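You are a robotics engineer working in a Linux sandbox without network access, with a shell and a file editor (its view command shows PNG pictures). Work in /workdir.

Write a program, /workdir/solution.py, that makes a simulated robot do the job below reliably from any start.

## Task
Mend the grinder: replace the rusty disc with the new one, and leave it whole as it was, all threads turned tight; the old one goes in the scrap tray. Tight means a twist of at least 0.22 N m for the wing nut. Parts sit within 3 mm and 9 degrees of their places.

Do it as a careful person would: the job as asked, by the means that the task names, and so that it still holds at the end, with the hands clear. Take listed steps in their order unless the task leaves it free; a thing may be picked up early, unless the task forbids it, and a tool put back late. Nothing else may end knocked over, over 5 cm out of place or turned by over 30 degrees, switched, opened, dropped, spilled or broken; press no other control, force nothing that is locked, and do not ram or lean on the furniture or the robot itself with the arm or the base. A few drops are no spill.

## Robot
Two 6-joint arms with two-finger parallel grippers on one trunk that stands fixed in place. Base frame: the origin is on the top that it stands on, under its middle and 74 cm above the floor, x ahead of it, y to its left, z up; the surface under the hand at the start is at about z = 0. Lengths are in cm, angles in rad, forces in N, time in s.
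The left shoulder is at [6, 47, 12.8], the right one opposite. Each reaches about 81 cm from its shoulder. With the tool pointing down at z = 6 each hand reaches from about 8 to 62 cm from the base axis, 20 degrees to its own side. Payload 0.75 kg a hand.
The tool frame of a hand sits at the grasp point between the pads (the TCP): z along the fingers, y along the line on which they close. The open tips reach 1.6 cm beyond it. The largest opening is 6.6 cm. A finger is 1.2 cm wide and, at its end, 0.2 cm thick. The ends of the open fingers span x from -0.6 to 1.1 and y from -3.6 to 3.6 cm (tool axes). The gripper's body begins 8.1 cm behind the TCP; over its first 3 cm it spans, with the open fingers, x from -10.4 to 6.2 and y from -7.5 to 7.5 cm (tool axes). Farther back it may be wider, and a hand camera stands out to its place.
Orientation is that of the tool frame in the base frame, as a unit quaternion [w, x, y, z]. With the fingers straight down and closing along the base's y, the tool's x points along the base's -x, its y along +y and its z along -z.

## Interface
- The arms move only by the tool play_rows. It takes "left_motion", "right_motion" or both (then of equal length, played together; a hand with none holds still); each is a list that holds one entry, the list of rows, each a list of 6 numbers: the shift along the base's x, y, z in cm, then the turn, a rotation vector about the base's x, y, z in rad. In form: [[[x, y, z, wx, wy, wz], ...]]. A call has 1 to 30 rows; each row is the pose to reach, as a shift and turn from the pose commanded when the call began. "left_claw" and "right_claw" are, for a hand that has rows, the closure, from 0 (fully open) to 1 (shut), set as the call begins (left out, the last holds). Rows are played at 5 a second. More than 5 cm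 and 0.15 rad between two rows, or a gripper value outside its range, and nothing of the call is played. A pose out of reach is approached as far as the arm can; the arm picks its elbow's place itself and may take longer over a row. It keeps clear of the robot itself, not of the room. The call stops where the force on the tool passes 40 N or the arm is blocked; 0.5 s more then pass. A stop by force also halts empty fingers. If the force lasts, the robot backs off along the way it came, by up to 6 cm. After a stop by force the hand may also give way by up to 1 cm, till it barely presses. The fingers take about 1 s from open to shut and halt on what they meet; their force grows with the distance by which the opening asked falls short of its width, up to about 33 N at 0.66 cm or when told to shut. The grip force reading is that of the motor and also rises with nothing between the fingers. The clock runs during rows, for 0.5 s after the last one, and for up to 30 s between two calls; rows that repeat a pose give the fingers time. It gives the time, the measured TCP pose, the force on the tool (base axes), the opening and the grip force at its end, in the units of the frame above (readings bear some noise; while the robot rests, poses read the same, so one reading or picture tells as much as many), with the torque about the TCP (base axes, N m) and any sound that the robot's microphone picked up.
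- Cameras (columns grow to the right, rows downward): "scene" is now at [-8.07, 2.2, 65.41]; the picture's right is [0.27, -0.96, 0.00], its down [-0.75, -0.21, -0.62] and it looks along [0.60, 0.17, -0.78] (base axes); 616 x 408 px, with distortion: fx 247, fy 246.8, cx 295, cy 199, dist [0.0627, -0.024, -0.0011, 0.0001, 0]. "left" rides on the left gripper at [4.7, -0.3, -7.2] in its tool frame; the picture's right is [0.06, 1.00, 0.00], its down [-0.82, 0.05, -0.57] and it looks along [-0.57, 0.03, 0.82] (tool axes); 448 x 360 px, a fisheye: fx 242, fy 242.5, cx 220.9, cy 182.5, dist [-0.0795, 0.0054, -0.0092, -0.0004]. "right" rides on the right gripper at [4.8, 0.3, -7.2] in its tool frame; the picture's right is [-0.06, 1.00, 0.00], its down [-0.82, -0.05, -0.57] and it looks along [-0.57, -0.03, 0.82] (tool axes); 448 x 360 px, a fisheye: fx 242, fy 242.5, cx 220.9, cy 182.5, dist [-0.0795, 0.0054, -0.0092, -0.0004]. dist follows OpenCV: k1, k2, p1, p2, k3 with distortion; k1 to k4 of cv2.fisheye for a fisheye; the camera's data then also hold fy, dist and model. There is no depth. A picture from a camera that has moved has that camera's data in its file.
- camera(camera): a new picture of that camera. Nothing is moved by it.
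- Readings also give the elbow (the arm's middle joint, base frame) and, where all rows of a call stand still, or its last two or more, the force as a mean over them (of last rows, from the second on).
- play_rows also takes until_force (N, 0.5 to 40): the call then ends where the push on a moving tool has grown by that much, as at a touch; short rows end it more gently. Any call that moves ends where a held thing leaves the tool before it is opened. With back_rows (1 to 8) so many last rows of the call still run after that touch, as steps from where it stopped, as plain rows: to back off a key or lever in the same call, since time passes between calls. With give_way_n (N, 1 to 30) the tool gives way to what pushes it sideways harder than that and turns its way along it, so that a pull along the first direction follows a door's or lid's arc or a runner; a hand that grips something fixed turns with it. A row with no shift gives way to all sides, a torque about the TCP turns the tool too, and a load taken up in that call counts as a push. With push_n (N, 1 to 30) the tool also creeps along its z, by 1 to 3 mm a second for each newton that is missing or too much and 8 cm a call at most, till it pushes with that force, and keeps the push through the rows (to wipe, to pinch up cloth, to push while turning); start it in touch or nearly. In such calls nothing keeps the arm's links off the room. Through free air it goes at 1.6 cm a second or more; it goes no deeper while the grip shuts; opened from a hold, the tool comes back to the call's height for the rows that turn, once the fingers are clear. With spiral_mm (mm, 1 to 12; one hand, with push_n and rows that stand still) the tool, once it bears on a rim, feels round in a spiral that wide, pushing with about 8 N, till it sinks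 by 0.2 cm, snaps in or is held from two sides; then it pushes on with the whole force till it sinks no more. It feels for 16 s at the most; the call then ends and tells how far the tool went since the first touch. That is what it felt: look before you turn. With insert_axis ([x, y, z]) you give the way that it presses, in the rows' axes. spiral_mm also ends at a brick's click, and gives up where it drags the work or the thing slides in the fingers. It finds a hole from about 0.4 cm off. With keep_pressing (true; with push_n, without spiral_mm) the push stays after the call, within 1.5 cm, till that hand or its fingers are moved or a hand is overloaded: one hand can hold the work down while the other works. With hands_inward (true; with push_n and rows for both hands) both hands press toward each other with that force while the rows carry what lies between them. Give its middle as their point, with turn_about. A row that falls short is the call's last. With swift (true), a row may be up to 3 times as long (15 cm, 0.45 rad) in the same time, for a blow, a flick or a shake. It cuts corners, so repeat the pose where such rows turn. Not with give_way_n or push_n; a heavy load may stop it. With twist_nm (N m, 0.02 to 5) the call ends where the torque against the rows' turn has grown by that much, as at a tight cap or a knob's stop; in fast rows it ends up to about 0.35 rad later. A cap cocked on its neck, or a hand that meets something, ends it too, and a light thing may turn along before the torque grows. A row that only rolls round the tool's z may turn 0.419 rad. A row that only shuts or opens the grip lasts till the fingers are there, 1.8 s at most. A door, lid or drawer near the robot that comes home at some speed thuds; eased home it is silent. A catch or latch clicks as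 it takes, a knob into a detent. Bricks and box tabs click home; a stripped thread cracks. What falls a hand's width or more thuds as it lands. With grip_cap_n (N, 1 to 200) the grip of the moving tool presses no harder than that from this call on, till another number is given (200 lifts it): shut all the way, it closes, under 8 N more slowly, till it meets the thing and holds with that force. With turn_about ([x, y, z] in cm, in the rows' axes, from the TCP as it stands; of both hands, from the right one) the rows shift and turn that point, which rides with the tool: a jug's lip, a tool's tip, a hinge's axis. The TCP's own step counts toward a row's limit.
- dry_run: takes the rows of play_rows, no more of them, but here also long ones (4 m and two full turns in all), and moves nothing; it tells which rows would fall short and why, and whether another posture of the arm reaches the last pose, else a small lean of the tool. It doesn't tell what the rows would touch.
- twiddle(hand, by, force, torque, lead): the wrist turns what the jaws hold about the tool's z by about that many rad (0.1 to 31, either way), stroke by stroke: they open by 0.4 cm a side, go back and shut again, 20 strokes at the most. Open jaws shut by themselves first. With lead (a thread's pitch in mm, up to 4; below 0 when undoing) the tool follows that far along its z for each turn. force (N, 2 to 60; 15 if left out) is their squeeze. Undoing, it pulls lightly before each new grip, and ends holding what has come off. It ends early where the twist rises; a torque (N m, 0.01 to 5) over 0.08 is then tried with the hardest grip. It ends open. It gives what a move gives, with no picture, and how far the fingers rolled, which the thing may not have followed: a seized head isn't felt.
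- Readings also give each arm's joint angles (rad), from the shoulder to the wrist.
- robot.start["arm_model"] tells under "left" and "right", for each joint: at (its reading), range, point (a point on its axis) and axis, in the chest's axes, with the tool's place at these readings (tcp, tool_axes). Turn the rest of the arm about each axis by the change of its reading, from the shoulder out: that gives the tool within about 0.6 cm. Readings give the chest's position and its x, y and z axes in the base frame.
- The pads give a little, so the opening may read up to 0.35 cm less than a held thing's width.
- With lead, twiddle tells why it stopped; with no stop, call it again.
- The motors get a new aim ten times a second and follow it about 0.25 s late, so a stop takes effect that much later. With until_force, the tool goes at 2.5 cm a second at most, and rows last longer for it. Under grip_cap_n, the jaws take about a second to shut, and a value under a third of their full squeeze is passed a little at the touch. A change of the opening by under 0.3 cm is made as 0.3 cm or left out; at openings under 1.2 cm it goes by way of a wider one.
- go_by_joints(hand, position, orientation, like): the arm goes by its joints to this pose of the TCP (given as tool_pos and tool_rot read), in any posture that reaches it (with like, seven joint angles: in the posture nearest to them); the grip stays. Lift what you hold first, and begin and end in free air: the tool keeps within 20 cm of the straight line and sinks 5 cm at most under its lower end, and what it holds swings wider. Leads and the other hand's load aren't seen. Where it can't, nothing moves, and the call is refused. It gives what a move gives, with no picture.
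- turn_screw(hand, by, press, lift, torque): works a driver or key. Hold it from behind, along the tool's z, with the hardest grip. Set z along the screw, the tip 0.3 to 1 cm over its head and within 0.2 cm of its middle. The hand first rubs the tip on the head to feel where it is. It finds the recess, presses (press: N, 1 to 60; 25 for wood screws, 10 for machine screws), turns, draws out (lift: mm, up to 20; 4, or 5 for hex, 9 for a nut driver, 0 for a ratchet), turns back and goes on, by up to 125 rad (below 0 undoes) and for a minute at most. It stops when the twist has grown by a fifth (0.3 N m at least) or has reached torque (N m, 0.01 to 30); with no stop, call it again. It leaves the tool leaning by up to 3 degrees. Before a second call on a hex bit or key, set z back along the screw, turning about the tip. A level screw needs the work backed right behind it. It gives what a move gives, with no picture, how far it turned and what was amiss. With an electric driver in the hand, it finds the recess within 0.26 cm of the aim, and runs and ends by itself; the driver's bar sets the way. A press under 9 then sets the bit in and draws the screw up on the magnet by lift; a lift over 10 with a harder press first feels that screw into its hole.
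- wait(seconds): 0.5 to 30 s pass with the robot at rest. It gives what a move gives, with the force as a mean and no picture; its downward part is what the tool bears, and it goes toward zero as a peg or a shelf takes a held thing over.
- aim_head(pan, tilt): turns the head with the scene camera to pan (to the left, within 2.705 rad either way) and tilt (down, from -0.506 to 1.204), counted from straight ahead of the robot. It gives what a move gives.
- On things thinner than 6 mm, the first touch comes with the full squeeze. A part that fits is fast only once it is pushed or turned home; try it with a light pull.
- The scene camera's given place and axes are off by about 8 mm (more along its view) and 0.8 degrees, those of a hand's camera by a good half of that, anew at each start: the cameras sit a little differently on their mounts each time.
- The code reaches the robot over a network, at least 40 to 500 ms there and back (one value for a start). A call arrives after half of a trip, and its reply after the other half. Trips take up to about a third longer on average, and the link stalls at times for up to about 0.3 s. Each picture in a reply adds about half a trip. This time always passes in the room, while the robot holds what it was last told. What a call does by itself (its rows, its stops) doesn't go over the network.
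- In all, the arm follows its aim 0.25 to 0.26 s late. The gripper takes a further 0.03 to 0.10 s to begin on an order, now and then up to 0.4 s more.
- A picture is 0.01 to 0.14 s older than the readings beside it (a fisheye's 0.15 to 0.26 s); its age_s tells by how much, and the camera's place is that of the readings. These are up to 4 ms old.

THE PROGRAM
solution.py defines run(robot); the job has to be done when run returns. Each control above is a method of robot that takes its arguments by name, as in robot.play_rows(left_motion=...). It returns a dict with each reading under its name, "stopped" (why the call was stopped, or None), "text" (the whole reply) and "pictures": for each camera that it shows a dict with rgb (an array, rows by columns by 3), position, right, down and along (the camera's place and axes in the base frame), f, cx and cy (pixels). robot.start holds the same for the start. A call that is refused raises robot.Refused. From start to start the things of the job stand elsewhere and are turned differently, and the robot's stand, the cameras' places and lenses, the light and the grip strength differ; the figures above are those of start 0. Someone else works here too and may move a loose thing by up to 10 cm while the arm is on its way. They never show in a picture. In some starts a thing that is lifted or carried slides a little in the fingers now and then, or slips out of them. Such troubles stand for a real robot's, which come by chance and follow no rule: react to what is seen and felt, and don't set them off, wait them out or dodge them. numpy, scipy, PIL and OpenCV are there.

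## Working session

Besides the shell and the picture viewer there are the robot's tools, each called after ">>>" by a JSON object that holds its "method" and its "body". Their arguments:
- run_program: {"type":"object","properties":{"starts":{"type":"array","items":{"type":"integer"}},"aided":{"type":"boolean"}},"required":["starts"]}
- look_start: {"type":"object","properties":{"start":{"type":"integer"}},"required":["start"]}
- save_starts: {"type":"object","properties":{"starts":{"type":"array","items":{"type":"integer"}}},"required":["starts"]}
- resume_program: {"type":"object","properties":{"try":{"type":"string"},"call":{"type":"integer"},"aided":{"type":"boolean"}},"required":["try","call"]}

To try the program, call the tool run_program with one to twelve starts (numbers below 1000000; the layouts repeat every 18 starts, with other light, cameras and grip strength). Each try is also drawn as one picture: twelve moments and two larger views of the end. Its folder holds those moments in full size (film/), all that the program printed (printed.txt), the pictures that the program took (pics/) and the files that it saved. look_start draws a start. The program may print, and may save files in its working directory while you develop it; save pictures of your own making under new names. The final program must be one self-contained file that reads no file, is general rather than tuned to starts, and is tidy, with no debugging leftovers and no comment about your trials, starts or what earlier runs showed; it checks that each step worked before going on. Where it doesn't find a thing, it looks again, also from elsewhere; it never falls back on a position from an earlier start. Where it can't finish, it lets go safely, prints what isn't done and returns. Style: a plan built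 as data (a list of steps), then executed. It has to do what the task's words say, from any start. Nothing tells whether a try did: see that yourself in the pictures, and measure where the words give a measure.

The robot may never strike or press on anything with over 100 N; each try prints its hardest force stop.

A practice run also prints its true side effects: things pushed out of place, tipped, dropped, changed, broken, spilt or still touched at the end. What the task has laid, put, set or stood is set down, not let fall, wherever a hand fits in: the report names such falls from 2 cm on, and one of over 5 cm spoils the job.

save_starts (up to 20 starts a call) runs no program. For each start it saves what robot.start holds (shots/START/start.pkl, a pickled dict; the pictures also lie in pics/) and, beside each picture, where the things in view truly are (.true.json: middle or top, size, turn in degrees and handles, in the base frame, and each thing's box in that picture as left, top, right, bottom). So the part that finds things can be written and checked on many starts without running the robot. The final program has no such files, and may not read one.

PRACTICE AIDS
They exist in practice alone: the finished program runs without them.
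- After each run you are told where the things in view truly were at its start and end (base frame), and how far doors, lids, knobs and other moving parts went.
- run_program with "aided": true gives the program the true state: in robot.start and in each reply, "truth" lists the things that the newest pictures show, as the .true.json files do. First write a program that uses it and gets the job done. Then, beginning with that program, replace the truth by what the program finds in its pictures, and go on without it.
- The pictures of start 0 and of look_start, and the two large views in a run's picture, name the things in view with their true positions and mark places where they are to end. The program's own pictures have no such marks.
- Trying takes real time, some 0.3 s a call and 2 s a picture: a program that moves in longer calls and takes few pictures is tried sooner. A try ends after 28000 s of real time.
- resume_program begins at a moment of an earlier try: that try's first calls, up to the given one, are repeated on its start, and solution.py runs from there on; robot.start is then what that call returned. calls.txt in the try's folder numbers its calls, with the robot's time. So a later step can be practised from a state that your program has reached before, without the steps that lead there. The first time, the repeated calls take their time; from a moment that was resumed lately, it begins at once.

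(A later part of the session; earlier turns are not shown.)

```bash
cd /workdir && cat src/d_arm.py src/d2_space.py
```

```text
# ---------------------------------------------------------------- the arms and their calibration

FULL_OPENING = 6.6
EVENLY = (1, 1, 0.7, 4, 4, 4)       # how much each shift and turn counts toward a miss


class Trouble(Exception):
    """A step did not work."""


class Belief:
    """Kalman filter over what the readings leave out, over the grinder's pose and over that of one loose thing.

    Each arm has six joint offsets, the sag of two joints, its camera's place on the mount and a
    small local error that is forgotten as the arm moves on."""

    ARM = [0.012] * 3 + [0.045] * 3 + [1e-4] * 2 + [0.45, 0.45, 0.9] + [0.008] * 3 + [0.06] * 3 + [0.002] * 3
    SLOTS = {"grinder": slice(40, 46), "thing": slice(46, 52)}

    def __init__(self):
        self.P = spread(*self.ARM, *self.ARM, *[1] * 12)
        self.x = np.zeros(len(self.P))
        self.anchors = {slot: pose() for slot in self.SLOTS}

    def expect(self, slot, T, cov):
        """Starts afresh on the pose of the grinder or of the thing."""
        own = self.SLOTS[slot]
        self.x[own], self.P[own], self.P[:, own] = 0, 0, 0
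        self.P[own, own], self.anchors[slot] = cov, T

    def place(self, slot, x=None):
        return moved(self.anchors[slot], (self.x if x is None else x)[self.SLOTS[slot]])

    def predict(self, model):
        """A pose that depends on the state, its derivative and its covariance."""
        T = model(self.x)
        J = np.stack([step_between(T, model(self.x + e)) * 1e6 for e in np.eye(len(self.x)) * 1e-6], 1)
        return T, J, J @ self.P @ J.T

    def update(self, model, fit):
        """Takes in a measured pose unless it contradicts what is known."""
        noise = 2 * fit.cov
        start = self.x.copy()
        for _ in range(2):
            T, J, cov = self.predict(model)
            surprise = step_between(T, fit.T) + J @ (self.x - start)
            weight = np.linalg.inv(cov + noise)
            if surprise @ weight @ surprise > 60:
                self.x = start
                return False
            gain = self.P @ J.T @ weight
            self.x = start + gain @ surprise
        self.P -= gain @ (cov + noise) @ gain.T
        return True

    def as_seen(self, view, slot):
        return lambda x: inv(view.place(x)) @ self.place(slot, x)

    def take_in(self, view, slot, fit):
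        """A fit of the grinder or the thing in a hand's picture tells on its place and on the camera's."""
        done = self.update(self.as_seen(view, slot), fit)
        view.T = view.place(self.x)
        return done

    def sight(self, view, slot, shape, spacing, least=GOOD):
        """Finds the grinder or the thing near where it is believed to be."""
        guess, _, cov = self.predict(self.as_seen(view, slot))
        fit = search(view, shape, guess, 3 * cov, spacing)
        return fit.is_good(least) and self.take_in(view, slot, fit)

    def unsettle(self, shift):
        """The grinder stands loose: it may have been nudged by about so many cm."""
        own = self.SLOTS["grinder"]
        self.P[own, own] += spread(shift, shift, 0, 0, 0, shift / 8)

    def forget(self, first, share):
        local = slice(first + 14, first + 20)
        self.x[local] *= share
        self.P[local] *= share
        self.P[:, local] *= share
        self.P[local, local] += (1 - share * share) * spread(*self.ARM[14:])


class Arm:
    """One arm. Poses are true ones: the readings corrected by the belief.

    The joints are soft, so the command leads them by their sag and friction. Where the command stands
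    (told) and how much a load adds to the sag are kept up to date by a small Kalman filter."""

    JOINTS = [0, 1, 3, 4, 5, 6]
    SAG = np.array([[5.3e-4, -2.1e-4], [0, 2.6e-4]])        # shoulder and elbow, in rad for each cm of their levers
    FRICTION = np.array([0, 2.5e-4, 1.7e-4, 0, 0, 0])

    def __init__(self, link, belief, side):
        self.link, self.belief, self.side = link, belief, side
        self.sign = 1 if side == "left" else -1
        self.first = 0 if side == "left" else len(Belief.ARM)
        model, chest = link.last["arm_model"][side], np.array(link.last["chest position"])
        self.zero, self.limits, axes, points = (np.array(model[k], float)[self.JOINTS]
                                                for k in ("at", "range", "axis", "point"))
        self.axes, self.points = unit(axes), points + chest
        self.rest = pose(model["tcp"] + chest, orthonormal(model["tool_axes"]))
        self.mount = inv(self.read_pose()) @ View(link.last["pictures"][side]).T
        self.load, self.doubt = 0.0, spread(*[0.25] * 3, *[0.007] * 3, 0)
        self.told = self.command(self.posed())
        self.seen_at = self.joints()

    def reading(self, name):
        return self.link.last[f"{self.side}_{name}"]

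    def joints(self):
        return np.array(self.reading("joint angles"))[self.JOINTS]

    def read_pose(self):
        w, x, y, z = self.reading("tool_rot")
        return pose(self.reading("tool_pos"), Rotation.from_quat([x, y, z, w]).as_matrix())

    def chain(self, q):
        """The tool's pose and Jacobian at these joint angles."""
        T, axes, points = pose(), [], []
        for axis, point, R in zip(self.axes, self.points, rot(self.axes * (q - self.zero)[:, None])):
            axes.append(T[:3, :3] @ axis)
            points.append(apply(T, point))
            T = T @ pose(point - R @ point, R)
        T = T @ self.rest
        return T, np.vstack([np.cross(axes, T[:3, 3] - points).T, np.transpose(axes)])

    def correction(self, q, x):
        """Takes the pose read at joint angles q to the true one."""
        x = x[self.first:]
        read, J = self.chain(q)
        true = self.chain(q + x[:6] - np.r_[0, x[6:8] * J[2, 1:3], 0, 0, 0])[0]
        return shifted(true, x[14:20]) @ inv(read)

    def tool(self):
        return self.correction(self.joints(), self.belief.x) @ self.read_pose()

    def camera_mount(self, x=None):
        return moved(self.mount, (self.belief.x if x is None else x)[self.first + 8:self.first + 14])

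    def solve(self, T, q, true=True):
        """Joint angles near q for a true (or a read) pose."""
        q = q.copy()
        for _ in range(40):
            now, J = self.chain(q)
            miss = gap(self.correction(q, self.belief.x) @ now if true else now, T)
            if norm(miss * [1, 1, 1, 30, 30, 30]) < 0.003:
                return q
            change = np.linalg.solve(J.T @ J + 1e-4 * np.eye(6), J.T @ miss)
            q += change / max(1, np.abs(change).max() / 0.3)
        return None

    def posture(self, goal):
        """Joint angles for a true pose; None if it is out of reach."""
        q = self.joints()
        q[5] -= step_between(self.tool(), pose(R=goal[:3, :3]))[5] * self.sign
        q = self.solve(goal, q)
        if q is None:
            return None
        q[5] = wrap(q[5])
        return q if self.allows(q) else None

    def within_reach(self, goal):
        """The pose, drawn toward the shoulder if it lies a little too far out."""
        inward = unit((self.points[0] - goal[:3, 3]) * [1, 1, 0])
        nearer = (pose(inward * step) @ goal for step in range(8))
        return next((T for T in nearer if self.posture(T) is not None), goal)

    def sweep(self, start, end):
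        """The poses that a glide from one pose to another passes; none if either is out of reach."""
        a, b = self.posture(start), self.posture(end)
        if a is None or b is None:
            return []
        count = math.ceil(max(norm(gap(start, end)[:3]) / 1.5, np.abs(b - a).max() / 0.15)) + 1
        return [pose(p, (self.correction(q, self.belief.x) @ self.chain(q)[0])[:3, :3])
                for p, q in zip(np.linspace(start[:3, 3], end[:3, 3], count), np.linspace(a, b, count))]

    def allows(self, q):
        """Whether the joints are within their ranges and the wrist is not behind the trunk."""
        if q is None:
            return False
        x, y, _ = apply(self.chain(q)[0], -20 * Z)
        return (x > 7 or y * self.sign > 10) and np.all((q > self.limits[:, 0] + 0.03) & (q < self.limits[:, 1] - 0.03))

    def spare_shoulder(self, q, shoulder):
        """The same place with the sticky shoulder left where it is, at the cost of a slight lean."""
        J, q = self.chain(q)[1][:3], q.copy()
        q[2:5] -= np.linalg.solve(J[:, 2:5], J[:, 1]) * (shoulder - q[1])
        q[1] = shoulder
        return q

    def posed(self):
        """The joint angles that give the pose read."""
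        q = self.solve(self.read_pose(), self.joints(), true=False)
        return self.joints() if q is None else q

    def levers(self, q):
        return self.chain(q)[1][2] * [0, 1, 1, 0, 0, 0]

    def friction(self, q):
        return 0.0024 + self.FRICTION * np.abs(self.levers(q))

    def command(self, q, way=0):
        """The command that holds the joints at q, or draws them there from one way."""
        levers = self.levers(q)
        return q + np.r_[0, self.SAG @ levers[1:3], 0, 0, 0] + self.load * levers + way * self.friction(q)

    def learn(self, miss, noise, size):
        """Takes in by how much the joints overshot a move of that size through free air."""
        T, J = self.chain(self.told)
        rates = np.c_[np.linalg.pinv(J, 1e-4) @ carry(pose(R=T[:3, :3])), -self.levers(self.told)]
        rates[:, :3] = rates[:, :3] @ T[:3, :3].T
        self.doubt += spread(*[0.03] * 3, *[0.001] * 3, 0) * (1 + 3 * min(size, 1))
        cov = rates @ self.doubt @ rates.T + spread(*noise)
        if miss @ np.linalg.solve(cov, miss) < 100:
            gain = self.doubt @ rates.T @ np.linalg.inv(cov)
            change = gain @ miss
            self.told, self.load = self.told + rates[:, :6] @ change[:6], self.load + change[6]
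            self.doubt -= gain @ cov @ gain.T

    def play(self, path, claw=None, **options):
        """Commands one set of joint angles after the other, and keeps track of the command."""
        if claw is not None:
            options[f"{self.side}_claw"] = float(np.clip(claw, 0, 1))
        origin = self.chain(self.told)[0]
        options[f"{self.side}_motion"] = [[gap(origin, self.chain(q)[0]).tolist() for q in path]]
        reply = self.link.call("play_rows", **options)
        if not reply["stopped"] and "out of reach" not in reply["text"]:
            self.told = path[-1].copy()
            return reply
        row = re.search(r"row (\d+).*on the row's line", reply["stopped"] or "")
        if row:
            before, after = [self.told, *path][min(int(row[1]), len(path)) - 1:][:2]
            J = self.chain(after)[1]
            way = J @ (after - before)
            self.told = before + (after - before) * (way @ J @ (self.posed() - before)) / (way @ way + 1e-6)
        else:
            self.told = self.posed()
        self.doubt += spread(*[0.4] * 3, *[0.01] * 3, 0)
        return reply

    def glide(self, goal, speed=2.5, free=True, **options):
        """One straight move, which is learnt from if it goes through free air; else the tool may end pressing."""
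        end = self.posture(goal)
        if end is None:
            raise Trouble(f"the {self.side} hand cannot reach {np.round(goal[:3, 3], 1)}")
        start, read = self.posed(), self.read_pose()
        if abs(end[1] - start[1]) < 0.005:
            end = self.spare_shoulder(end, start[1])
        shift = self.chain(end)[0][:3, 3] - read[:3, 3]
        count = math.ceil(max(norm(shift) / speed, norm((end - start)[[0, 3, 4, 5]]) / 0.1, 1))
        last, path = start, []
        for t in np.arange(1, count + 1) / count:
            between = start + (end - start) * t
            q = self.solve(pose(read[:3, 3] + shift * t, self.chain(between)[0][:3, :3]), between, true=False)
            q = q if self.allows(q) else between
            way, last = np.sign(q - last) * (np.abs(q - last) * count > 0.0012), q
            path.append(self.command(q, way))
        path = [(self.told + path[0]) / 2] * (norm(path[0] - self.told) > 0.06) + path
        path += [path[-1]] * 2 + [self.command(end)] * 2
        for first in range(-(-len(path) % 30), len(path), 30):
            reply = self.play(path[max(first, 0):first + 30], **options)
            if reply["stopped"]:
                return reply
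        if free:
            now = self.posed()
            stuck = (now - start) * way < 0.001
            self.learn(now - end, np.hypot(0.0025, stuck * self.friction(end)), np.abs(end - start).max())
        return reply

    def move(self, goal, within=None, speed=2.5, weights=EVENLY, **options):
        """Goes to a true pose through free air; with within, it corrects until it lies so many cm near."""
        for _ in range(1 if within is None else 8):
            if within is not None and norm(gap(self.tool(), goal) * weights) < within:
                return
            if self.glide(goal, speed, **options)["stopped"]:
                raise Trouble(f"the {self.side} arm was stopped: {self.link.last['stopped']}")
            if norm(gap(self.tool(), goal)[:3]) > 2.5 or norm(self.reading("contact_force")) > 23:
                raise Trouble(f"something holds the {self.side} arm back")

    def bear(self, depth):
        """Sets the command so far below (or above) the place where the arm bears on nothing."""
        q = self.posed()
        aim = self.command(q) + np.linalg.pinv(self.chain(q)[1], 1e-4) @ [0, 0, -depth, 0, 0, 0]
        return self.play([*np.linspace(self.told, aim, 4)[1:], aim, aim])

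    def comes_free(self):
        """Whether what the jaws hold follows a light upward pull."""
        start = self.tool()[2, 3]
        self.bear(-0.5)
        if self.tool()[2, 3] - start > 0.15:
            return True
        self.bear(0)
        return False

    def wound(self):
        """The wrist's commanded roll, anticlockwise from above."""
        return self.sign * self.told[5]

    def roll(self, angle, **options):
        """Turns the wrist alone, anticlockwise from above; tells whether it was stopped."""
        end = self.told + np.r_[np.zeros(5), self.sign * angle]
        return self.play(np.linspace(self.told, end, math.ceil(abs(angle) / 0.3) + 1)[1:], **options)["stopped"]

    def grip(self, opening):
        """Opens the jaws to so many cm, or shuts them on a load that is yet to be felt; gives the opening."""
        self.play([self.told], claw=1 - opening / FULL_OPENING, grip_cap_n=200 if opening else 30)
        self.doubt[6], self.doubt[:, 6] = 0, 0
        self.load, self.doubt[6, 6] = (0.0, 0.0) if opening else (self.load, 2.5e-4 ** 2)
        return self.reading("opening")

    def look(self):
        """A new picture from the hand's camera, whose place as a function of the state is view.place."""
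        view = View(self.link.call("camera", camera=self.side)["pictures"][self.side])
        q, read = self.joints(), self.read_pose()
        self.belief.forget(self.first, math.exp(-norm((q - self.seen_at) * [4, 4, 4, 2, 2, 0.5]) - 0.03))
        self.seen_at = q
        view.place = lambda x: self.correction(q, x) @ read @ self.camera_mount(x)
        view.T = view.place(self.belief.x)
        view.finger_marks, covers = fingers(max(self.reading("opening"), 0))
        view.hiding = [(covers, inv(self.camera_mount()))]
        return view

    def check_mount(self, view):
        """Finds the camera's place on the hand from the empty fingers in its picture."""
        def model(x):
            return inv(self.camera_mount(x))
        guess, _, cov = self.belief.predict(model)
        covers, view.hiding = view.hiding[0][0], []
        fit = search(view, view.finger_marks, guess, 2 * cov + spread(*[0.05] * 3, *[0.004] * 3))
        fit.cov = fit.cov + spread(*[0.02] * 3, *[0.002] * 3)
        done = fit.score > 0.45 and self.belief.update(model, fit)
        view.T, view.hiding = view.place(self.belief.x), [(covers, model(self.belief.x))]
        return done


class Link:
    """The robot, with its newest readings."""

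    def __init__(self, robot):
        self.robot, self.last = robot, robot.start

    def call(self, name, **arguments):
        try:
            reply = getattr(self.robot, name)(**arguments)
        except self.robot.Refused as refusal:
            raise Trouble(f"{name} was refused: {refusal}") from refusal
        if "time_s" in reply:
            self.last = reply
        return reply


# ---------------------------------------------------------------- finding a way for the hand

CRUISE = 23                     # height of the TCP at which hand and load clear the grinder
CLUTTER = 3.2                   # height of the things that lie about on the table
ASIDES = [pose()] + [pose(p) for reach in (4, 8, 12) for p in ring(reach, 0, 8)]


def hand_points(opening):
    """Points all over the hand, in the tool frame, but for the very ends of the fingers."""
    prisms = [block(-1.7, 1.7, -7.5, 7.5, -9.8, -6.6), block(-11, 3, -2.8, 2.8, -13.5, -8.1),
              block(2, 6.4, -1.5, 1.5, -9.5, -6), block(-4, 4, -4, 4, -22, -13)]
    tip, root = block(-0.4, 1, 0, 0.5, 0.9, 0)[0], block(-3.4, 3.2, 0, 3.8, -6.6, 0)[0]
    prisms += [tuple((face + [0, opening / 2, 0]) * [1, side, 1] for face in (tip, root)) for side in (1, -1)]
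    points = []
    for a, b in prisms:
        counts = [math.ceil(norm(edge) / 1.2) + 1 for edge in (b[1] - b[0], b[3] - b[0], b[0] - a[0])]
        faces = np.linspace(a, b, counts[2])
        grid = np.linspace(*(np.linspace(faces[:, i], faces[:, k], counts[0]) for i, k in ((0, 1), (3, 2))), counts[1])
        grid[1:-1, 1:-1, 1:-1] = np.nan
        points.append(grid[np.isfinite(grid[..., 0])])
    return np.vstack(points)


class Space:
    """The room that the points of an arm's hand and load have among obstacles and over the table."""

    def __init__(self, arm, points, obstacles, room):
        self.arm, self.points, self.obstacles, self.room = arm, points, obstacles, room

    def clearance(self, T):
        points = apply(T, self.points)
        cells = np.clip((points[:, :2] - GRID[0, 0]) / CELL, 0, np.array(self.room.shape) - 1).astype(int)
        floor = CLUTTER * ((self.room[tuple(cells.T)] < 0.5) & (self.points[:, 2] < -5))
        return min(self.obstacles.clearance(points), (points[:, 2] - floor).min())

    def is_clear(self, way, margin):
        sweeps = (self.arm.sweep(start, end) for start, end in zip(way, way[1:]))
        return all(sweep and all(self.clearance(T) > margin for T in sweep) for sweep in sweeps)

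    def rising(self, T, top):
        return self.arm.within_reach(up(max(top - T[2, 3], 0)) @ T)

    def way_up(self, T, top=CRUISE):
        """Poses that lead from T up to a height, first aside if something hangs over it; None if there are none."""
        margin = min(0.6, self.clearance(T) - 0.25)
        for out in (aside @ T for aside in ASIDES):
            if self.is_clear([T, out], margin) and self.is_clear([out, self.rising(out, top)], margin):
                return [out, self.rising(out, top)]
        return None

    def admits(self, T, margin=0.5):
        return self.clearance(T) > margin and self.arm.posture(T) is not None and self.way_up(T) is not None

    def lets_pass(self, way):
        """Whether the hand can get to the first of the poses and from there closely by things to the last."""
        return all(self.clearance(T) > 0.3 for T in way[::-1]) and self.is_clear(way, 0.3) and self.admits(way[0])

    def route(self, goal):
        """The poses to pass on the way to the goal: none where it is near and clear, else up, across and down."""
        now = self.arm.tool()
        margin = min(1, self.clearance(now), self.clearance(goal)) - 0.3
        if apart(now, goal) < 1.5 and self.is_clear([now, goal], margin):
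            return []
        for top in (np.clip(max(now[2, 3], goal[2, 3]), 7, CRUISE), CRUISE):
            rise, fall = (self.way_up(T, top) or [self.rising(T, top)] for T in (now, goal))
            if self.is_clear([rise[-1], fall[-1]], 2.5):
                break
        way = [now]
        for T in rise + fall[::-1]:
            if all(norm(gap(T, other) * EVENLY) > 1 for other in (way[-1], goal)):
                way.append(T)
        return way[1:]
```

```bash
cd /workdir && cat src/a_geometry.py src/b_shapes.py src/b2_parts.py src/c2_table.py
```

```text
import itertools
import math
import re

import cv2
import numpy as np
from scipy.spatial.transform import Rotation

PI = math.pi
X, Y, Z = np.eye(3)


# ---------------------------------------------------------------- rigid motions (cm, rad)

def rot(vector):
    return Rotation.from_rotvec(vector).as_matrix()


def rotvec(R):
    return Rotation.from_matrix(R).as_rotvec()


def pose(p=(0, 0, 0), R=np.eye(3)):
    T = np.eye(4)
    T[:3, :3], T[:3, 3] = R, p
    return T


def spin(angle):
    return pose(R=rot([0, 0, angle]))


def up(height):
    return pose((0, 0, height))


def inv(T):
    return pose(-T[:3, :3].T @ T[:3, 3], T[:3, :3].T)


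def apply(T, points):
    return np.asarray(points, float) @ T[:3, :3].T + T[:3, 3]


def unit(v):
    return v / (np.linalg.norm(v, axis=-1, keepdims=True) + 1e-12)


def orthonormal(axes):
    u, _, v = np.linalg.svd(np.array(axes, float).T)
    return u @ v


def moved(T, step):
    """T shifted and turned by a 6-vector along its own axes."""
    return T @ pose(step[:3], rot(step[3:]))


def step_between(A, B):
    D = inv(A) @ B
    return np.r_[D[:3, 3], rotvec(D[:3, :3])]


def gap(A, B):
    """Shift and turn from A to B along the base's axes."""
    return np.r_[B[:3, 3] - A[:3, 3], rotvec(B[:3, :3] @ A[:3, :3].T)]


def shifted(T, step):
    return pose(T[:3, 3] + step[:3], rot(step[3:]) @ T[:3, :3])


def carry(T):
    """Takes a small step along a frame's axes to the same step along its parent's axes."""
    R, (x, y, z) = T[:3, :3], T[:3, 3]
    return np.block([[R, np.array([[0, -z, y], [z, 0, -x], [-y, x, 0]]) @ R], [np.zeros((3, 3)), R]])


def spread(*sigmas):
    return np.diag(np.square(sigmas))


def about(T, cov):
    """The spread along a frame's own axes that is cov along its parent's."""
    return carry(inv(T)) @ cov @ carry(inv(T)).T


def heading(T):
    return math.atan2(-T[0, 1], T[1, 1])


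def lean(T):
    return math.acos(np.clip(T[2, 2], -1, 1))


def levelled(T, z=None):
    return pose((T[0, 3], T[1, 3], T[2, 3] if z is None else z)) @ spin(heading(T))


def apart(A, B):
    return norm(A[:2, 3] - B[:2, 3])


def matches(A, B, across, along, tilt):
    """Whether two poses agree so well, however they are turned about their z."""
    D = inv(A) @ B
    return norm(D[:2, 3]) < across and abs(D[2, 3]) < along and lean(D) < tilt


def wrap(angle, period=2 * PI):
    return (angle + period / 2) % period - period / 2


def norm(v):
    return float(np.linalg.norm(v))


DOWN = pose(R=np.diag([-1.0, 1.0, -1.0]))


# ---------------------------------------------------------------- shapes of the parts

def ring(radius, z, sides=24, y=0.0, phase=0.0):
    a = np.arange(sides) * 2 * PI / sides + phase
    return np.c_[radius * np.cos(a), y + radius * np.sin(a), np.full(sides, float(z))]


def rod(radius, z0, z1, sides=24, y=0.0, top=None, phase=0.0):
    return ring(radius, z0, sides, y, phase), ring(top or radius, z1, sides, y, phase)


def level_rod(radius, x0, x1, z, top=None):
    return tuple(p[:, [2, 0, 1]] for p in rod(radius, x0, x1, 32, z, top))


def block(x0, x1, y0, y1, z0, z1):
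    return tuple(np.array([[x0, y0, z], [x1, y0, z], [x1, y1, z], [x0, y1, z]], float) for z in (z0, z1))


class Shape:
    """A body made of convex prisms, with lines marked on its faces; covers only hide things."""

    def __init__(self, solids=(), marks=(), covers=()):
        self.solids, self.marks, self.covers = list(solids), list(marks), list(covers)
        self.hulls, ends, faces = [], [], []
        for k, (a, b) in enumerate(self.solids + self.covers):
            a1, b1 = np.roll(a, -1, 0), np.roll(b, -1, 0)
            corners = np.vstack([a, b])
            middle = corners.mean(0)
            sides = unit(np.cross(b1 - a, b - a1))
            sides *= np.sign(np.sum(sides * (a - middle), 1))[:, None]
            cap = unit(np.cross(a, a1).sum(0))
            cap *= np.sign(cap @ (a.mean(0) - middle))
            normals = np.vstack([sides, cap, -cap])
            reach = np.linalg.norm(corners - middle, axis=1).max()
            self.hulls.append((normals, (corners @ normals.T).max(0), middle, reach))
            if k < len(self.solids):
                caps = np.tile(cap, (len(a), 1))
                ends += [np.stack(e, 1) for e in ((a, a1), (b, b1), (a1, b1))]
                faces += [np.stack([sides, f], 1) for f in (caps, -caps, np.roll(sides, -1, 0))]
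        creases = [np.sum(f[:, 0] * f[:, 1], 1) < 0.75 for f in faces]
        for line, normal in self.marks:
            count = len(line) if len(line) > 2 else 1
            ends.append(np.stack([line, np.roll(line, -1, 0)], 1)[:count])
            faces.append(np.tile(np.asarray(normal, float), (count, 2, 1)))
            creases.append(np.ones(count, bool))
        if ends:
            self.ends, self.faces, self.creases = map(np.concatenate, (ends, faces, creases))

    @staticmethod
    def joined(members):
        """One shape of several, each at its pose."""
        return Shape([(apply(T, a), apply(T, b)) for shape, T in members for a, b in shape.solids],
                     [(apply(T, line), T[:3, :3] @ normal) for shape, T in members for line, normal in shape.marks])

    def hides(self, eye, points, margin=-0.02):
        hidden = np.zeros(len(points), bool)
        sight = eye - points
        for normals, offsets, middle, reach in self.hulls:
            t = np.clip(np.sum((middle - points) * sight, 1) / np.sum(sight * sight, 1), 0, 1)
            near = np.linalg.norm(points + sight * t[:, None] - middle, axis=1) < reach + 2 * abs(margin)
            k = np.flatnonzero(near & ~hidden)
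            if len(k):
                rate = sight[k] @ normals.T
                rate[np.abs(rate) < 1e-9] = 1e-9
                t = (offsets + margin - points[k] @ normals.T) / rate
                enter, leave = np.where(rate < 0, t, 0).max(1), np.where(rate > 0, t, 1).min(1)
                hidden[k[np.maximum(enter, 0) < np.minimum(leave, 1)]] = True
        return hidden

    def clearance(self, points):
        """About how far the nearest of the points stays outside, up to 3 cm."""
        least = 3.0
        for normals, offsets, middle, reach in self.hulls:
            near = points[np.square(points - middle) @ np.ones(3) < (reach + max(least, 0)) ** 2]
            least = (near @ normals.T - offsets).max(1).min(initial=least)
        return least

    def points(self):
        """Points all along its edges."""
        return np.unique(np.round(np.linspace(self.ends[:, 0], self.ends[:, 1], 12).reshape(-1, 3) * 4) / 4, axis=0)

    def resting(self, R):
        """Its pose when it is turned by R and rests on the level z = 0 with its middle over the origin."""
        corners = self.ends.reshape(-1, 3) @ R.T
        low, high = corners.min(0), corners.max(0)
        return pose(-np.r_[(low + high)[:2] / 2, low[2]], R)

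    def outline(self, eye, spacing):
        """Evenly spaced points and tangents on the edges that show from eye."""
        sight = eye - self.ends.mean(1)
        facing = np.einsum("eij,ej->ei", self.faces, sight) > 0
        shown = (facing[:, 0] != facing[:, 1]) | (facing[:, 0] & self.creases)
        start, edge, sight = self.ends[shown, 0], np.diff(self.ends[shown], axis=1)[:, 0], sight[shown]
        length = np.linalg.norm(np.cross(edge, sight), axis=1) / np.sum(sight * sight, 1) / spacing
        total = np.cumsum(length)
        at = np.arange(0.5, length.sum())
        k = np.searchsorted(total, at)
        points = start[k] + edge[k] * (1 - (total[k] - at) / length[k])[:, None]
        clear = ~self.hides(eye, points)
        return points[clear], unit(edge[k])[clear]


def fingers(opening):
    """The two fingers in the tool frame; their free edges are the marks."""
    marks, covers = [], []
    for side in (1, -1):
        def at(*points):
            return np.array([[x, side * (opening / 2 + y), z] for x, y, z in points])
        for line in (((0.62, 0, TIP), (0.03, 0, TIP)),
                     ((0.857, 0.271, 1.4), (1.543, 1.747, -2.0)),
                     ((-0.240, 0.023, 1.4), (-1.549, 0.388, -2.2))):
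            marks.append((at(*line), (0, 0, -1)))
        tip = at((0.78, 0.03, TIP), (0.78, 0.15, TIP), (-0.13, 0.15, TIP), (-0.13, 0.03, TIP))
        root = at((2.15, 0.7, -5.4), (2.15, 3.15, -5.4), (-2.65, 3.15, -5.4), (-2.65, 0.78, -5.4))
        covers.append((tip, root))
        covers.append(tuple(at((2.3, 1.0, z), (2.3, 6, z), (0, 6, z), (0, 1.0, z)) for z in (-3.3, -6)))
    return Shape(marks=marks), Shape(covers=covers)


TIP = 1.6                       # the fingertips lie this far beyond the TCP
STUD_Y, STUD_TOP = 6.2, 17.2    # in the grinder's frame: z up its shaft, y along the yoke, x to the hopper
SHAFT_TOP = 15.1
UPWARD = (0, 0, 1)


def square(half, z):
    return ring(half * math.sqrt(2), z, 4, phase=PI / 4)


def post(y):
    return [rod(0.75, 11.62, 15.3, 16, y), rod(0.3, 15.3, 16.95, 12, y), rod(0.3, 16.95, STUD_TOP, 12, y, 0.19)]


def rib(angle):
    return tuple(apply(spin(angle), face) for face in block(1.3, 3.82, -0.11, 0.11, 0.52, 0.8))


def wing(side):
    profile = np.array([(0.6, 0.1), (1.25, 0.41), (1.78, 1.26), (1.63, 1.9), (1.33, 2.02), (0.9, 1.8), (0.6, 0.87)])
    return tuple(np.c_[np.full(len(profile), x), profile * [side, 1]] for x in (-0.18, 0.18))


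FRAME = Shape([block(-6.96, 6.91, -7.96, 7.96, 0, 3.07), rod(2.36, 3.07, 11.36), rod(4.17, 11.36, 12.2, 32),
               block(-0.87, 0.87, -7.05, 7.05, 10.75, 11.62), *post(STUD_Y), *post(-STUD_Y),
               (square(0.51, 12.2), square(0.51, 14.85)), (square(0.51, 14.85), square(0.35, SHAFT_TOP)),
               level_rod(1.18, -8.68, 0, 6.95), block(-9.33, -8.68, -2.3, 2.3, 3.85, 9.64),
               block(-15.4, -14.47, -1.68, 1.68, 7.24, 7.79),
               level_rod(1.27, 2.1, 7.4, 7.59, 4.06), level_rod(4.06, 7.4, 9.75, 7.59, 4.17)])
DISC = Shape([rod(4.18, 0, 0.52, 32), rod(1.34, 0.52, 2.02), *(rib(k * PI / 4) for k in (1, 3, 5, 7))],
             [(square(0.523, 2.02), UPWARD)])
COLLAR = Shape([rod(1.36, 0, 0.98)], [(ring(0.738, 0.98), UPWARD)])
YOKE = Shape([block(-1.085, 1.085, -7.4, 7.4, 0, 1.0), rod(0.985, 1.0, 1.77), rod(1.045, 2.09, 2.94)],
             [(ring(0.36, 1.0, 12, y), UPWARD) for y in (STUD_Y, -STUD_Y)])
NUT = Shape([rod(0.7, 0, 0.92, 16), wing(1), wing(-1)], [(ring(0.32, 0.92, 12), UPWARD)])
TRAY_RIM = np.vstack([apply(spin(k * PI / 2), ring(1.5, 2.2, 12)[:4] + [6, 6, 0]) for k in range(4)])
TRAY = Shape(marks=[(TRAY_RIM, UPWARD)])
ROBOT = Shape([rod(6, 0, 12, 12), rod(3.5, 12, 45, 12),
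               *(tuple(face + [6, 0, 0] for face in rod(11, 0, 22, 12, y)) for y in (47, -47))])


# ---------------------------------------------------------------- colours on the table

CELL = 0.25
GRID = np.stack(np.meshgrid(np.arange(-4, 60, CELL), np.arange(-46, 46, CELL), indexing="ij"), -1)

# Lower and upper bounds of log(red / green), log(blue / green) and log(brightness), less those of the table.
STEEL = (-0.55, 0.17, -0.75), (-0.1, 0.8, 2)
BRASS = (-0.4, -3, -1.2), (0.35, -0.2, 2)
RED = (0.27, 0.0, -1.5), (3, 0.5, 0.3)
RUST = (0.09, -0.1, -1.4), (0.45, 0.35, -0.2)
GREEN = (-3, -0.3, -2), (-0.5, 0.35, 1)
WHITE = (-0.6, 0.12, 0.1), (-0.05, 0.9, 3)


def overhead(view, height):
    """The picture's colours on a level plane, cell by cell, against the table's; NaN where it is hidden."""
    level = np.log(cv2.GaussianBlur(view.rgb.astype(np.float32), (0, 0), 0.6) + 4)
    tints = np.stack([level[..., 0] - level[..., 1], level[..., 2] - level[..., 1], level.mean(2)], -1)
    wooden = view.valid & (tints[..., 0] > 0.1) & (tints[..., 1] < -0.12) & (tints[..., 2] > 3.8)
    tints -= np.median(tints[wooden if wooden.any() else view.valid], 0)
    local = apply(inv(view.T) @ up(height), np.pad(GRID, ((0, 0), (0, 0), (0, 1))))
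    cells = cv2.remap(tints, view.project(local).astype(np.float32), None, cv2.INTER_LINEAR)
    cells[~view.shows(local.reshape(-1, 3)).reshape(local.shape[:2])] = np.nan
    return cells


def blobs(view, colour, height):
    """The cells of each patch of a colour."""
    cells = overhead(view, height)
    mask = np.all((cells > colour[0]) & (cells < colour[1]), -1)
    count, labels = cv2.connectedComponents(cv2.dilate(mask.astype(np.uint8), disk(11)))
    return [GRID[mask & (labels == k)] for k in range(1, count)]


def patches(view, colour, height, area):
    """Poses on the table under the patches of a colour that cover about so many square cm, y along each."""
    found = []
    for points in blobs(view, colour, height):
        if 0.3 < len(points) * CELL ** 2 / area < 3:
            x, y = np.linalg.eigh(np.cov(points.T))[1][:, 1]
            found.append(pose((*points.mean(0), 0)) @ spin(math.atan2(-x, y)))
    return found


def leaflets(view):
    """Large white patches, as cards that stand on their near edge and lean back."""
    cards = []
    for points in blobs(view, WHITE, 0):
        if len(points) * CELL ** 2 > 75:
            foot = np.pad(cv2.convexHull(points.astype(np.float32))[:, 0], ((0, 0), (0, 1))).astype(float)
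            cards.append((foot, foot + [8, 0, 27]))
    return Shape(cards)


def room_on_table(view):
    """For each cell, the distance to the nearest one that is not seen to be bare table."""
    cells = overhead(view, 0)
    seen = np.isfinite(cells[..., 0])
    red, blue, light = np.moveaxis(np.nan_to_num(cells), 2, 0)

    def near(values, reach):
        return cv2.GaussianBlur(values, (0, 0), reach / CELL)
    bare = seen & (np.abs(near(red, 0.6)) < 0.09) & (np.abs(near(blue, 0.6)) < 0.11) & (near(light, 0.6) > -0.8)
    bare &= near(red - 0.2 * light, 1.3) > -0.07
    return cv2.distanceTransform(np.pad(bare, 1).astype(np.uint8), cv2.DIST_L2, 5)[1:-1, 1:-1] * CELL
```

```bash
cd /workdir && cat src/c_vision.py src/dev.py src/x_drop.py
```

```text
# ---------------------------------------------------------------- fitting shapes to pictures

EDGE = 0.035                    # brightness step that counts as half an edge
GOOD = 0.4                      # share of its outline by which a shape counts as found


class View:
    """A picture with its lens; T is where the camera is taken to be."""

    def __init__(self, picture):
        self.rgb = np.asarray(picture["rgb"])
        self.T = pose(picture["position"], orthonormal([picture[k] for k in ("right", "down", "along")]))
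        self.focal = np.array([picture["f"], picture.get("fy", picture["f"])])
        self.centre = np.array([picture["cx"], picture["cy"]])
        self.dist = np.array(picture["dist"], float)
        self.fisheye = picture["model"] == "fisheye"
        height, width = self.rgb.shape[:2]
        self.size = np.array([width, height])
        self.pixels = np.stack(np.meshgrid(np.arange(width), np.arange(height)), -1)
        self.valid = np.zeros((height, width), bool)
        self.valid[2:-2, 2:-2] = True
        if self.fisheye:
            self.valid &= np.linalg.norm((self.pixels - self.centre) / self.focal, axis=2) < 0.93
        image = self.rgb.astype(np.float32)
        self.image = cv2.GaussianBlur(image * float(0.6 / np.percentile(image[self.valid], 85)), (0, 0), 0.6)
        self.hiding = []
        self._edge_maps = None

    def project(self, local):
        k = self.dist
        if self.fisheye:
            r = np.hypot(local[..., 0], local[..., 1]) + 1e-12
            t = np.arctan2(r, local[..., 2])
            s = np.minimum(t * t, 1.7)
            m = local[..., :2] * (t * (1 + s * (k[0] + s * (k[1] + s * (k[2] + s * k[3])))) / r)[..., None]
        else:
            x, y = local[..., 0] / local[..., 2], local[..., 1] / local[..., 2]
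            r2 = x * x + y * y
            s = np.minimum(r2, 2.5)
            g = 1 + s * (k[0] + s * (k[1] + s * k[4]))
            m = np.stack([x * g + 2 * k[2] * x * y + k[3] * (r2 + 2 * x * x),
                          y * g + 2 * k[3] * x * y + k[2] * (r2 + 2 * y * y)], -1)
        return m * self.focal + self.centre

    def index(self, uv):
        i = np.clip(np.round(uv), 0, self.size - 1).astype(int)
        return i[..., 1], i[..., 0]

    def shows(self, local):
        """Which points (camera frame) lie in the picture, unhidden."""
        shown = self.valid[self.index(self.project(local))] & (local[:, 2] > 0.3 * np.linalg.norm(local, axis=1))
        for shape, T in self.hiding:
            back = inv(T)
            shown[shown] = ~shape.hides(back[:3, 3], apply(back, local[shown]), 0.1)
        return shown

    def outline(self, shape, T, spacing):
        """Points of the shape's visible edges, their pixels and their normals in the picture."""
        points, tangents = shape.outline(inv(T)[:3, 3], spacing)
        local = apply(T, points)
        uv = self.project(local)
        along = unit(self.project(local + 0.01 * tangents @ T[:3, :3].T) - uv)
        shown = self.shows(local)
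        return points[shown], uv[shown], (along[:, ::-1] * [1, -1])[shown]

    def edges_across(self, uv, normals, reach):
        """Offsets and strengths of the four clearest edges along each normal."""
        offsets = np.arange(-reach - 1, reach + 1.01, 0.5)
        profile = 0
        for side in (-1.2, 0, 1.2):
            at = uv + side * normals[:, ::-1] * [1, -1]
            grid = (at[:, None] + normals[:, None] * offsets[:, None]).astype(np.float32)
            profile = profile + cv2.remap(self.image, grid, None, cv2.INTER_CUBIC,
                                          borderMode=cv2.BORDER_REPLICATE) / 3
        slope = np.linalg.norm(profile[:, 2:] - profile[:, :-2], axis=2)
        a, b, c = slope[:, :-2], slope[:, 1:-1], slope[:, 2:]
        peaks = np.where((b >= a) & (b > c), b, 0)
        where = offsets[2:-2] + 0.25 * (a - c) / np.minimum(a - 2 * b + c, -1e-6)
        best = np.argsort(-peaks, 1)[:, :4]
        power = np.take_along_axis(peaks, best, 1) ** 2
        return np.where(power > 0, np.take_along_axis(where, best, 1), 0), power / (power + EDGE ** 2)

    def edge_maps(self):
        """Edge strength for each of twelve directions, coarsely and finely blurred."""
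        if self._edge_maps is None:
            gx, gy = (cv2.Sobel(self.image, cv2.CV_32F, *d) / 8 for d in ((1, 0), (0, 1)))
            xx, xy, yy = (gx * gx).sum(2), (gx * gy).sum(2), (gy * gy).sum(2)
            power = xx + yy + 1e-9
            maps = []
            for a in np.arange(12) * PI / 12:
                c, s = math.cos(a), math.sin(a)
                share = (c * c * xx + 2 * c * s * xy + s * s * yy) / power
                maps.append((share ** 4 * power / (power + EDGE ** 2) * self.valid).astype(np.float32))
            self._edge_maps = [np.stack([cv2.GaussianBlur(cv2.dilate(m, disk(grow)), (0, 0), blur) for m in maps])
                               for grow, blur in ((5, 2.5), (3, 1.2))]
        return self._edge_maps


def disk(size):
    return cv2.getStructuringElement(cv2.MORPH_ELLIPSE, (size, size))


class Fit:
    """A pose in the camera frame, its covariance, and the share of the outline found in the picture."""

    def __init__(self, T, cov, score=0.0, count=0, strain=0.0):
        self.T, self.cov, self.score, self.count, self.strain = T, cov, score, count, strain

    def is_good(self, least=GOOD):
        return self.score > least and self.count > 40

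    def luck(self):
        """What a search may add to the score of so few points by chance."""
        return 25 / max(self.count, 1)

    def merit(self):
        return self.score * self.count / (self.count + 15) - 0.003 * self.strain


def edge_rates(view, T, points, normals):
    local = apply(T, points)
    uv = view.project(local)
    g = np.stack([np.sum((view.project(local + 0.01 * T[:3, k]) - uv) * normals, 1) * 100 for k in range(3)], 1)
    return np.c_[g, np.cross(points, g)]


def refine(view, shape, T, guess, cov, spacing=0.01, reaches=(5, 3, 2)):
    """Draws the shape's outline from T onto the nearest edges, held to the guess by cov."""
    stiffness = np.linalg.inv(cov)
    for reach in reaches:
        points, uv, normals = view.outline(shape, T, spacing)
        if len(points) < 12:
            return Fit(T, cov)
        offsets, strength = view.edges_across(uv, normals, reach)
        J, pull, step = edge_rates(view, T, points, normals), step_between(guess, T), np.zeros(6)
        for width in np.geomspace(max(reach / 2, 0.7), max(reach / 6, 0.5), 6):
            w = strength * np.exp(-0.5 * ((offsets - (J @ step)[:, None]) / width) ** 2)
            total = w.sum(1) + 1e-9
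            weight = total / (total + 0.25) / (1 + width * width)
            H = J.T @ (J * weight[:, None]) + stiffness
            step = np.linalg.solve(H, J.T @ (weight * (w * offsets).sum(1) / total) - stiffness @ pull)
        T = moved(T, step)
    found = (strength * np.exp(-0.5 * ((offsets - (J @ step)[:, None]) / 0.7) ** 2)).max(1)
    pull = step_between(guess, T)
    return Fit(T, np.linalg.inv(H), found.mean(), len(points), pull @ stiffness @ pull)


def search(view, shape, guess, cov, spacing=0.01, tries=2500, finalists=4):
    """The best pose of the shape within cov of the guess, by a random search and refinement."""
    points, _, normals = view.outline(shape, guess, spacing)
    if len(points) < 12:
        return Fit(guess, cov)
    rng = np.random.default_rng(0)
    pick = rng.permutation(len(points))[:200]
    points, normals = points[pick], normals[pick]
    bins = np.round(np.arctan2(normals[:, 1], normals[:, 0]) / PI * 12).astype(int) % 12
    root = np.linalg.cholesky(cov)
    J = edge_rates(view, guess, points, normals) @ root
    metric = J.T @ J / len(points)

    def scores(draws, maps):
        steps = draws @ root.T
        local = apply(guess, points @ rot(steps[:, 3:]).transpose(0, 2, 1) + steps[:, None, :3])
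        return maps[(bins, *view.index(view.project(local)))].mean(1) - 0.002 * np.sum(draws * draws, 1)

    coarse, fine = view.edge_maps()
    draws = rng.normal(size=(tries, 6))
    draws = np.vstack([np.zeros(6), draws[np.argsort(-scores(draws, coarse))[:31]]])
    for maps, pixels in ((coarse, 5), (coarse, 3), (coarse, 2.5), (fine, 2), (fine, 1.5), (fine, 1)):
        jitter = np.linalg.cholesky(np.linalg.inv(6 * metric / pixels ** 2 + 4 * np.eye(6)))
        brood = draws[:, None] + rng.normal(size=(len(draws), 20, 6)) @ jitter.T
        brood[:, 0] = draws
        score = scores(brood.reshape(-1, 6), maps).reshape(len(draws), -1)
        draws = brood[np.arange(len(draws)), score.argmax(1)]
    chosen = []
    for z in draws[np.argsort(-score.max(1))]:
        if len(chosen) < finalists and all((z - y) @ metric @ (z - y) > 1 for y in chosen):
            chosen.append(z)
    return max((refine(view, shape, moved(guess, root @ z), guess, cov, spacing) for z in chosen), key=Fit.merit)


# ================= development only =================
import pickle, time as _time, os
np.set_printoptions(precision=2, suppress=True, linewidth=220)
_LOG = open('log.txt', 'w'); _EV = []; _STATE = {'n': 0, 'pic': 0, 'truth': None}
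import builtins
def log(*a): builtins.print(*a, file=_LOG, flush=True)
def f2(v): return '[' + ' '.join('%.2f' % x for x in np.ravel(v)) + ']'
def fpose(T): return f2(T[:3, 3]) + ' lean %.1f hd %.0f' % (np.degrees(lean(T)) if T[2, 2] > 0 else 180 - np.degrees(lean(T)), np.degrees(heading(T)))
def truth(name):
    t = _STATE['truth'] or []
    t = t['things'] if isinstance(t, dict) else t
    return [(x['centre'], x['yaw'], x['tilt']) for x in t if x['name'] == name]
_call = Link.call
def _logged(self, name, **a):
    r = _call(self, name, **a); _STATE['n'] += 1
    if r.get('truth'):
        new = r['truth']; new = new['things'] if isinstance(new, dict) else new
        old = _STATE['truth'] or []; old = old['things'] if isinstance(old, dict) else old
        _STATE['truth'] = new + [x for x in old if x['name'] not in [y['name'] for y in new]]
    if name == 'camera':
        _STATE['pic'] = _STATE['n']; _EV.append(dict(kind='pic', n=_STATE['n'], pic=r['pictures'][a['camera']], cam=a['camera'], truth=r.get('truth'), last={k: v for k, v in self.last.items() if k not in ('pictures', 'text', 'truth', 'arm_model')}))
        log('#%d camera %s' % (_STATE['n'], a['camera']))
    else:
        side = 'left' if 'left_motion' in a or a.get('hand') == 'left' else 'right'
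        opts = {k: (round(v, 2) if isinstance(v, float) else v) for k, v in a.items() if 'motion' not in k}
        rows = a.get(side + '_motion', [[[0] * 6]])[0]
        extra = {k: v for k, v in r.items() if not k.startswith(('left_', 'right_', 'chest', 'head', 'stopped', 'stops')) and 'allow' not in k and k not in ('truth', 'text', 'pictures', 'time_s')}
        arm = _STATE.get(side)
        log('#%d t%.0f %s %s n%d %s %s ->' % (_STATE['n'], r.get('time_s', 0), name[:4], side[0], len(rows), f2(rows[-1]), opts or ''), fpose(arm.tool()) if arm else '',
            'F', f2(r.get(side + '_mean force', r[side + '_contact_force'])), 'Tz', r[side + '_ft_torque'][2], 'op', r[side + '_opening'], 'gf', r[side + '_finger_force'], r['stopped'] or '', extra or '')
    return r
Link.call = _logged
_ainit = Arm.__init__
def _arm_init(self, link, belief, side):
    _ainit(self, link, belief, side); _STATE[side] = self
Arm.__init__ = _arm_init
_play = Arm.play
def _arm_play(self, path, claw=None, **o):
    before = self.told.copy(); r = _play(self, path, claw, **o)
    _EV.append(dict(kind='play', n=_STATE['n'], side=self.side, before=before, path=np.array(path), told=self.told.copy(), posed=self.posed(), joints=self.joints(), read=self.read_pose(), tool=self.tool(), load=self.load, stopped=r['stopped'], force=self.reading('contact_force'), torque=self.reading('ft_torque'), opening=self.reading('opening'), truth=r.get('truth')))
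    return r
Arm.play = _arm_play
_search = search
def _name(shape): return next((k for k, v in globals().items() if v is shape), 'fingers' if not shape.solids else 'joined')
def search(view, shape, guess, cov, *a, **k):
    f = _search(view, shape, guess, cov, *a, **k); _note(view, shape, guess, cov, f); return f
def _note(view, shape, guess, cov, f, tag='fit'):
    log('   ' + tag + ' %s score %.2f n %d strain %.1f step %s sd %s' % (_name(shape), f.score, f.count, f.strain, f2(step_between(guess, f.T) * [1, 1, 1, 57, 57, 57]), f2(np.sqrt(np.diag(f.cov)) * [1, 1, 1, 57, 57, 57])), fpose(view.T @ f.T) if shape.solids or shape is TRAY else '')
    _EV.append(dict(kind='fit', n=_STATE['pic'], name=_name(shape), T=f.T, guess=guess, cov=cov, score=f.score, camT=view.T, shape=(shape.solids, shape.marks, shape.covers), hiding=[((s.solids, s.marks, s.covers), T) for s, T in view.hiding]))
_upd = Belief.update
def _update(self, model, fit):
    ok = _upd(self, model, fit)
    if not ok: log('   UPDATE REJECTED')
    return ok
Belief.update = _update
def checkpoint(job, k):
    robot, job.link.robot = job.link.robot, None
    last = job.link.last; job.link.last = {a: v for a, v in last.items() if a != 'pictures'}
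    pickle.dump((k, _dump(job)), open('cp_%03d.pkl' % _STATE['n'], 'wb')); job.link.robot, job.link.last = robot, last
    log('=== checkpoint after step', k, 'call', _STATE['n'])
import io, types
class _P(pickle.Pickler):
    def persistent_id(self, o):
        if isinstance(o, (type, types.FunctionType, Shape)):
            if isinstance(o, Shape):
                n = _name(o)
                return n if n in globals() else None
            if globals().get(o.__name__) is o and o.__module__ == __name__: return o.__name__
class _U(pickle.Unpickler):
    def persistent_load(self, n): return globals()[n]
def _dump(o):
    f = io.BytesIO(); _P(f).dump(o); return f.getvalue()
def restore(robot, path):
    k, data = pickle.load(open(path, 'rb')); job = _U(io.BytesIO(data)).load(); job.link.robot = robot
    _STATE['n'] = int(path[-7:-4])
    for a in job.arms.values(): _STATE[a.side] = a
    for fresh in all_parts():
        old = job.parts[fresh.name]
        for key, v in vars(fresh).items():
            if key in ('lies', 'pinches', 'least', 'flat', 'opening', 'patch') or not hasattr(old, key): setattr(old, key, v)
    job.tray.lies = [pose()]
    return job, k
import builtins
def print(*a):
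    builtins.print(*a); log('!!!' if not str(a[0]).startswith(('The ', 'done')) else '***', *a)
    if not str(a[0]).startswith(('The ', 'done')): log('    truth', [(x['name'], x['centre'], x['yaw'], x['tilt']) for x in (_STATE['truth']['things'] if isinstance(_STATE['truth'], dict) else _STATE['truth'] or []) if x['name'] in str(a[0]).replace('left nut', 'wing nut').replace('right nut', 'wing nut')])
def _wrap(name):
    f = getattr(Job, name)
    def g(self, *a, **k):
        log('> %s %s' % (name, ' '.join(x.name if isinstance(x, Thing) else x if isinstance(x, str) else '' for x in a)))
        r = f(self, *a, **k)
        if name in ('bring_over', 'sits_right', 'free_spot', 'let_go', 'take', 'start_thread', 'regrip', 'screw_on', 'tighten'):
            part = next((x for x in a if isinstance(x, Part)), None) or self.parts[a[0]]
            log('< %s' % name, fpose(r) if isinstance(r, np.ndarray) else r if not isinstance(r, (View, Arm)) else '', truth('wing nut' if part.threaded else part.name), truth('masa grinder'))
        return r
    setattr(Job, name, g)
for _n in 'travel reach_for take pick_up choose_grip find examine push_out regrip unscrew free_spot let_go set_down bring_over sits_right start_thread screw_on tighten recover'.split(): _wrap(_n)
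_bf = Thing.best_fit
def _best_fit(self, view, place, cov, lie=pose()):
    global search
    keep, search = search, _search
    try: f = _bf(self, view, place, cov, lie)
    finally: search = keep
    _note(view, self.shape, inv(view.T) @ place @ lie, cov, f, 'best(%s%.0f at %s)' % ('T' if cov is TUMBLED else 'F', np.degrees(lean(lie)), f2(place[:3, 3]))); return f
Thing.best_fit = _best_fit
def run(robot):
    _STATE['truth'] = robot.start.get('truth'); t = _time.process_time()
    for k, p in robot.start.get('pictures', {}).items(): _EV.append(dict(kind='pic', n=0, pic=p, cam=k))
    try:
        job, done = restore(robot, RESUME) if RESUME else (Job(robot), -1)
        for k, step in enumerate(PLAN):
            if k > done:
                log('>>>', *step)
                if not carry_out(job, step):
                    print('FAILED', *step)
                    for g in GIVING_UP: carry_out(job, g)
                    break
                checkpoint(job, k)
                if k == STOP: break
        else: print('done', job.link.last['time_s'])
    finally:
        log('cpu', _time.process_time() - t)
        if 'left' in _STATE:
            b = _STATE['left'].belief; log('belief', f2(b.x[:20] * np.r_[[57] * 6, 1e4, 1e4, 1, 1, 1, 57, 57, 57, 1, 1, 1, 57, 57, 57]), f2(b.x[20:40] * np.r_[[57] * 6, 1e4, 1e4, 1, 1, 1, 57, 57, 57, 1, 1, 1, 57, 57, 57]), fpose(b.place('grinder')))
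        pickle.dump(_EV, open('events.pkl', 'wb'))

def tr(part): return [t for t in truth('wing nut' if part.threaded else part.name) if not part.threaded or not any(o is not part and o.threaded and (o.seated and t[0][2] > 16.5 and abs(t[0][1] - 1 - o.seat[1, 3]) < 1 or o.place is not None and norm(o.place[:2, 3] - t[0][:2]) < 1.5) for o in _STATE['job'].parts.values())]
def run(robot):
    job, done = restore(robot, RESUME); _STATE['truth'] = robot.start.get('truth'); t = _time.process_time(); _STATE['job'] = job
    try:
        for name, p, yaw, pitch, roll in DROPS:
            part = job.parts[name]; log('>>> DROP', name, p, yaw, pitch, roll)
            try:
                if p is not None:
                    carry_out(job, ('fetch_part', name)); arm = job.fetch(part)
                    job.travel(arm, hand(p, yaw, pitch, roll))
                    place = levelled(part.carried(), 0); arm.grip(6.6); part.comes_to_lie(place)
                    job.link.call('wait', seconds=1)
                    job.recover()
            except Trouble as e:
                log('setup failed', e); print('setup', name, e); continue
            log('DROPPED', tr(part)); first = tr(part); t0 = job.link.last['time_s']
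            ok = carry_out(job, ('fetch_part', name)) and carry_out(job, ('lay_aside', name))
            job.link.call('play_rows', left_motion=[[[0] * 6]]); job.withdraw(); job.scene()
            builtins.print('RESULT', _STATE['n'], name, first, '->', ok, tr(part), round(job.link.last['time_s'] - t0)); log('RESULT', ok, tr(part))
            checkpoint(job, done)
    finally:
        log('cpu', _time.process_time() - t); pickle.dump(_EV, open('events.pkl', 'wb'))
Job.fetch_part = lambda self, name: self.fetch(self.parts[name])
```

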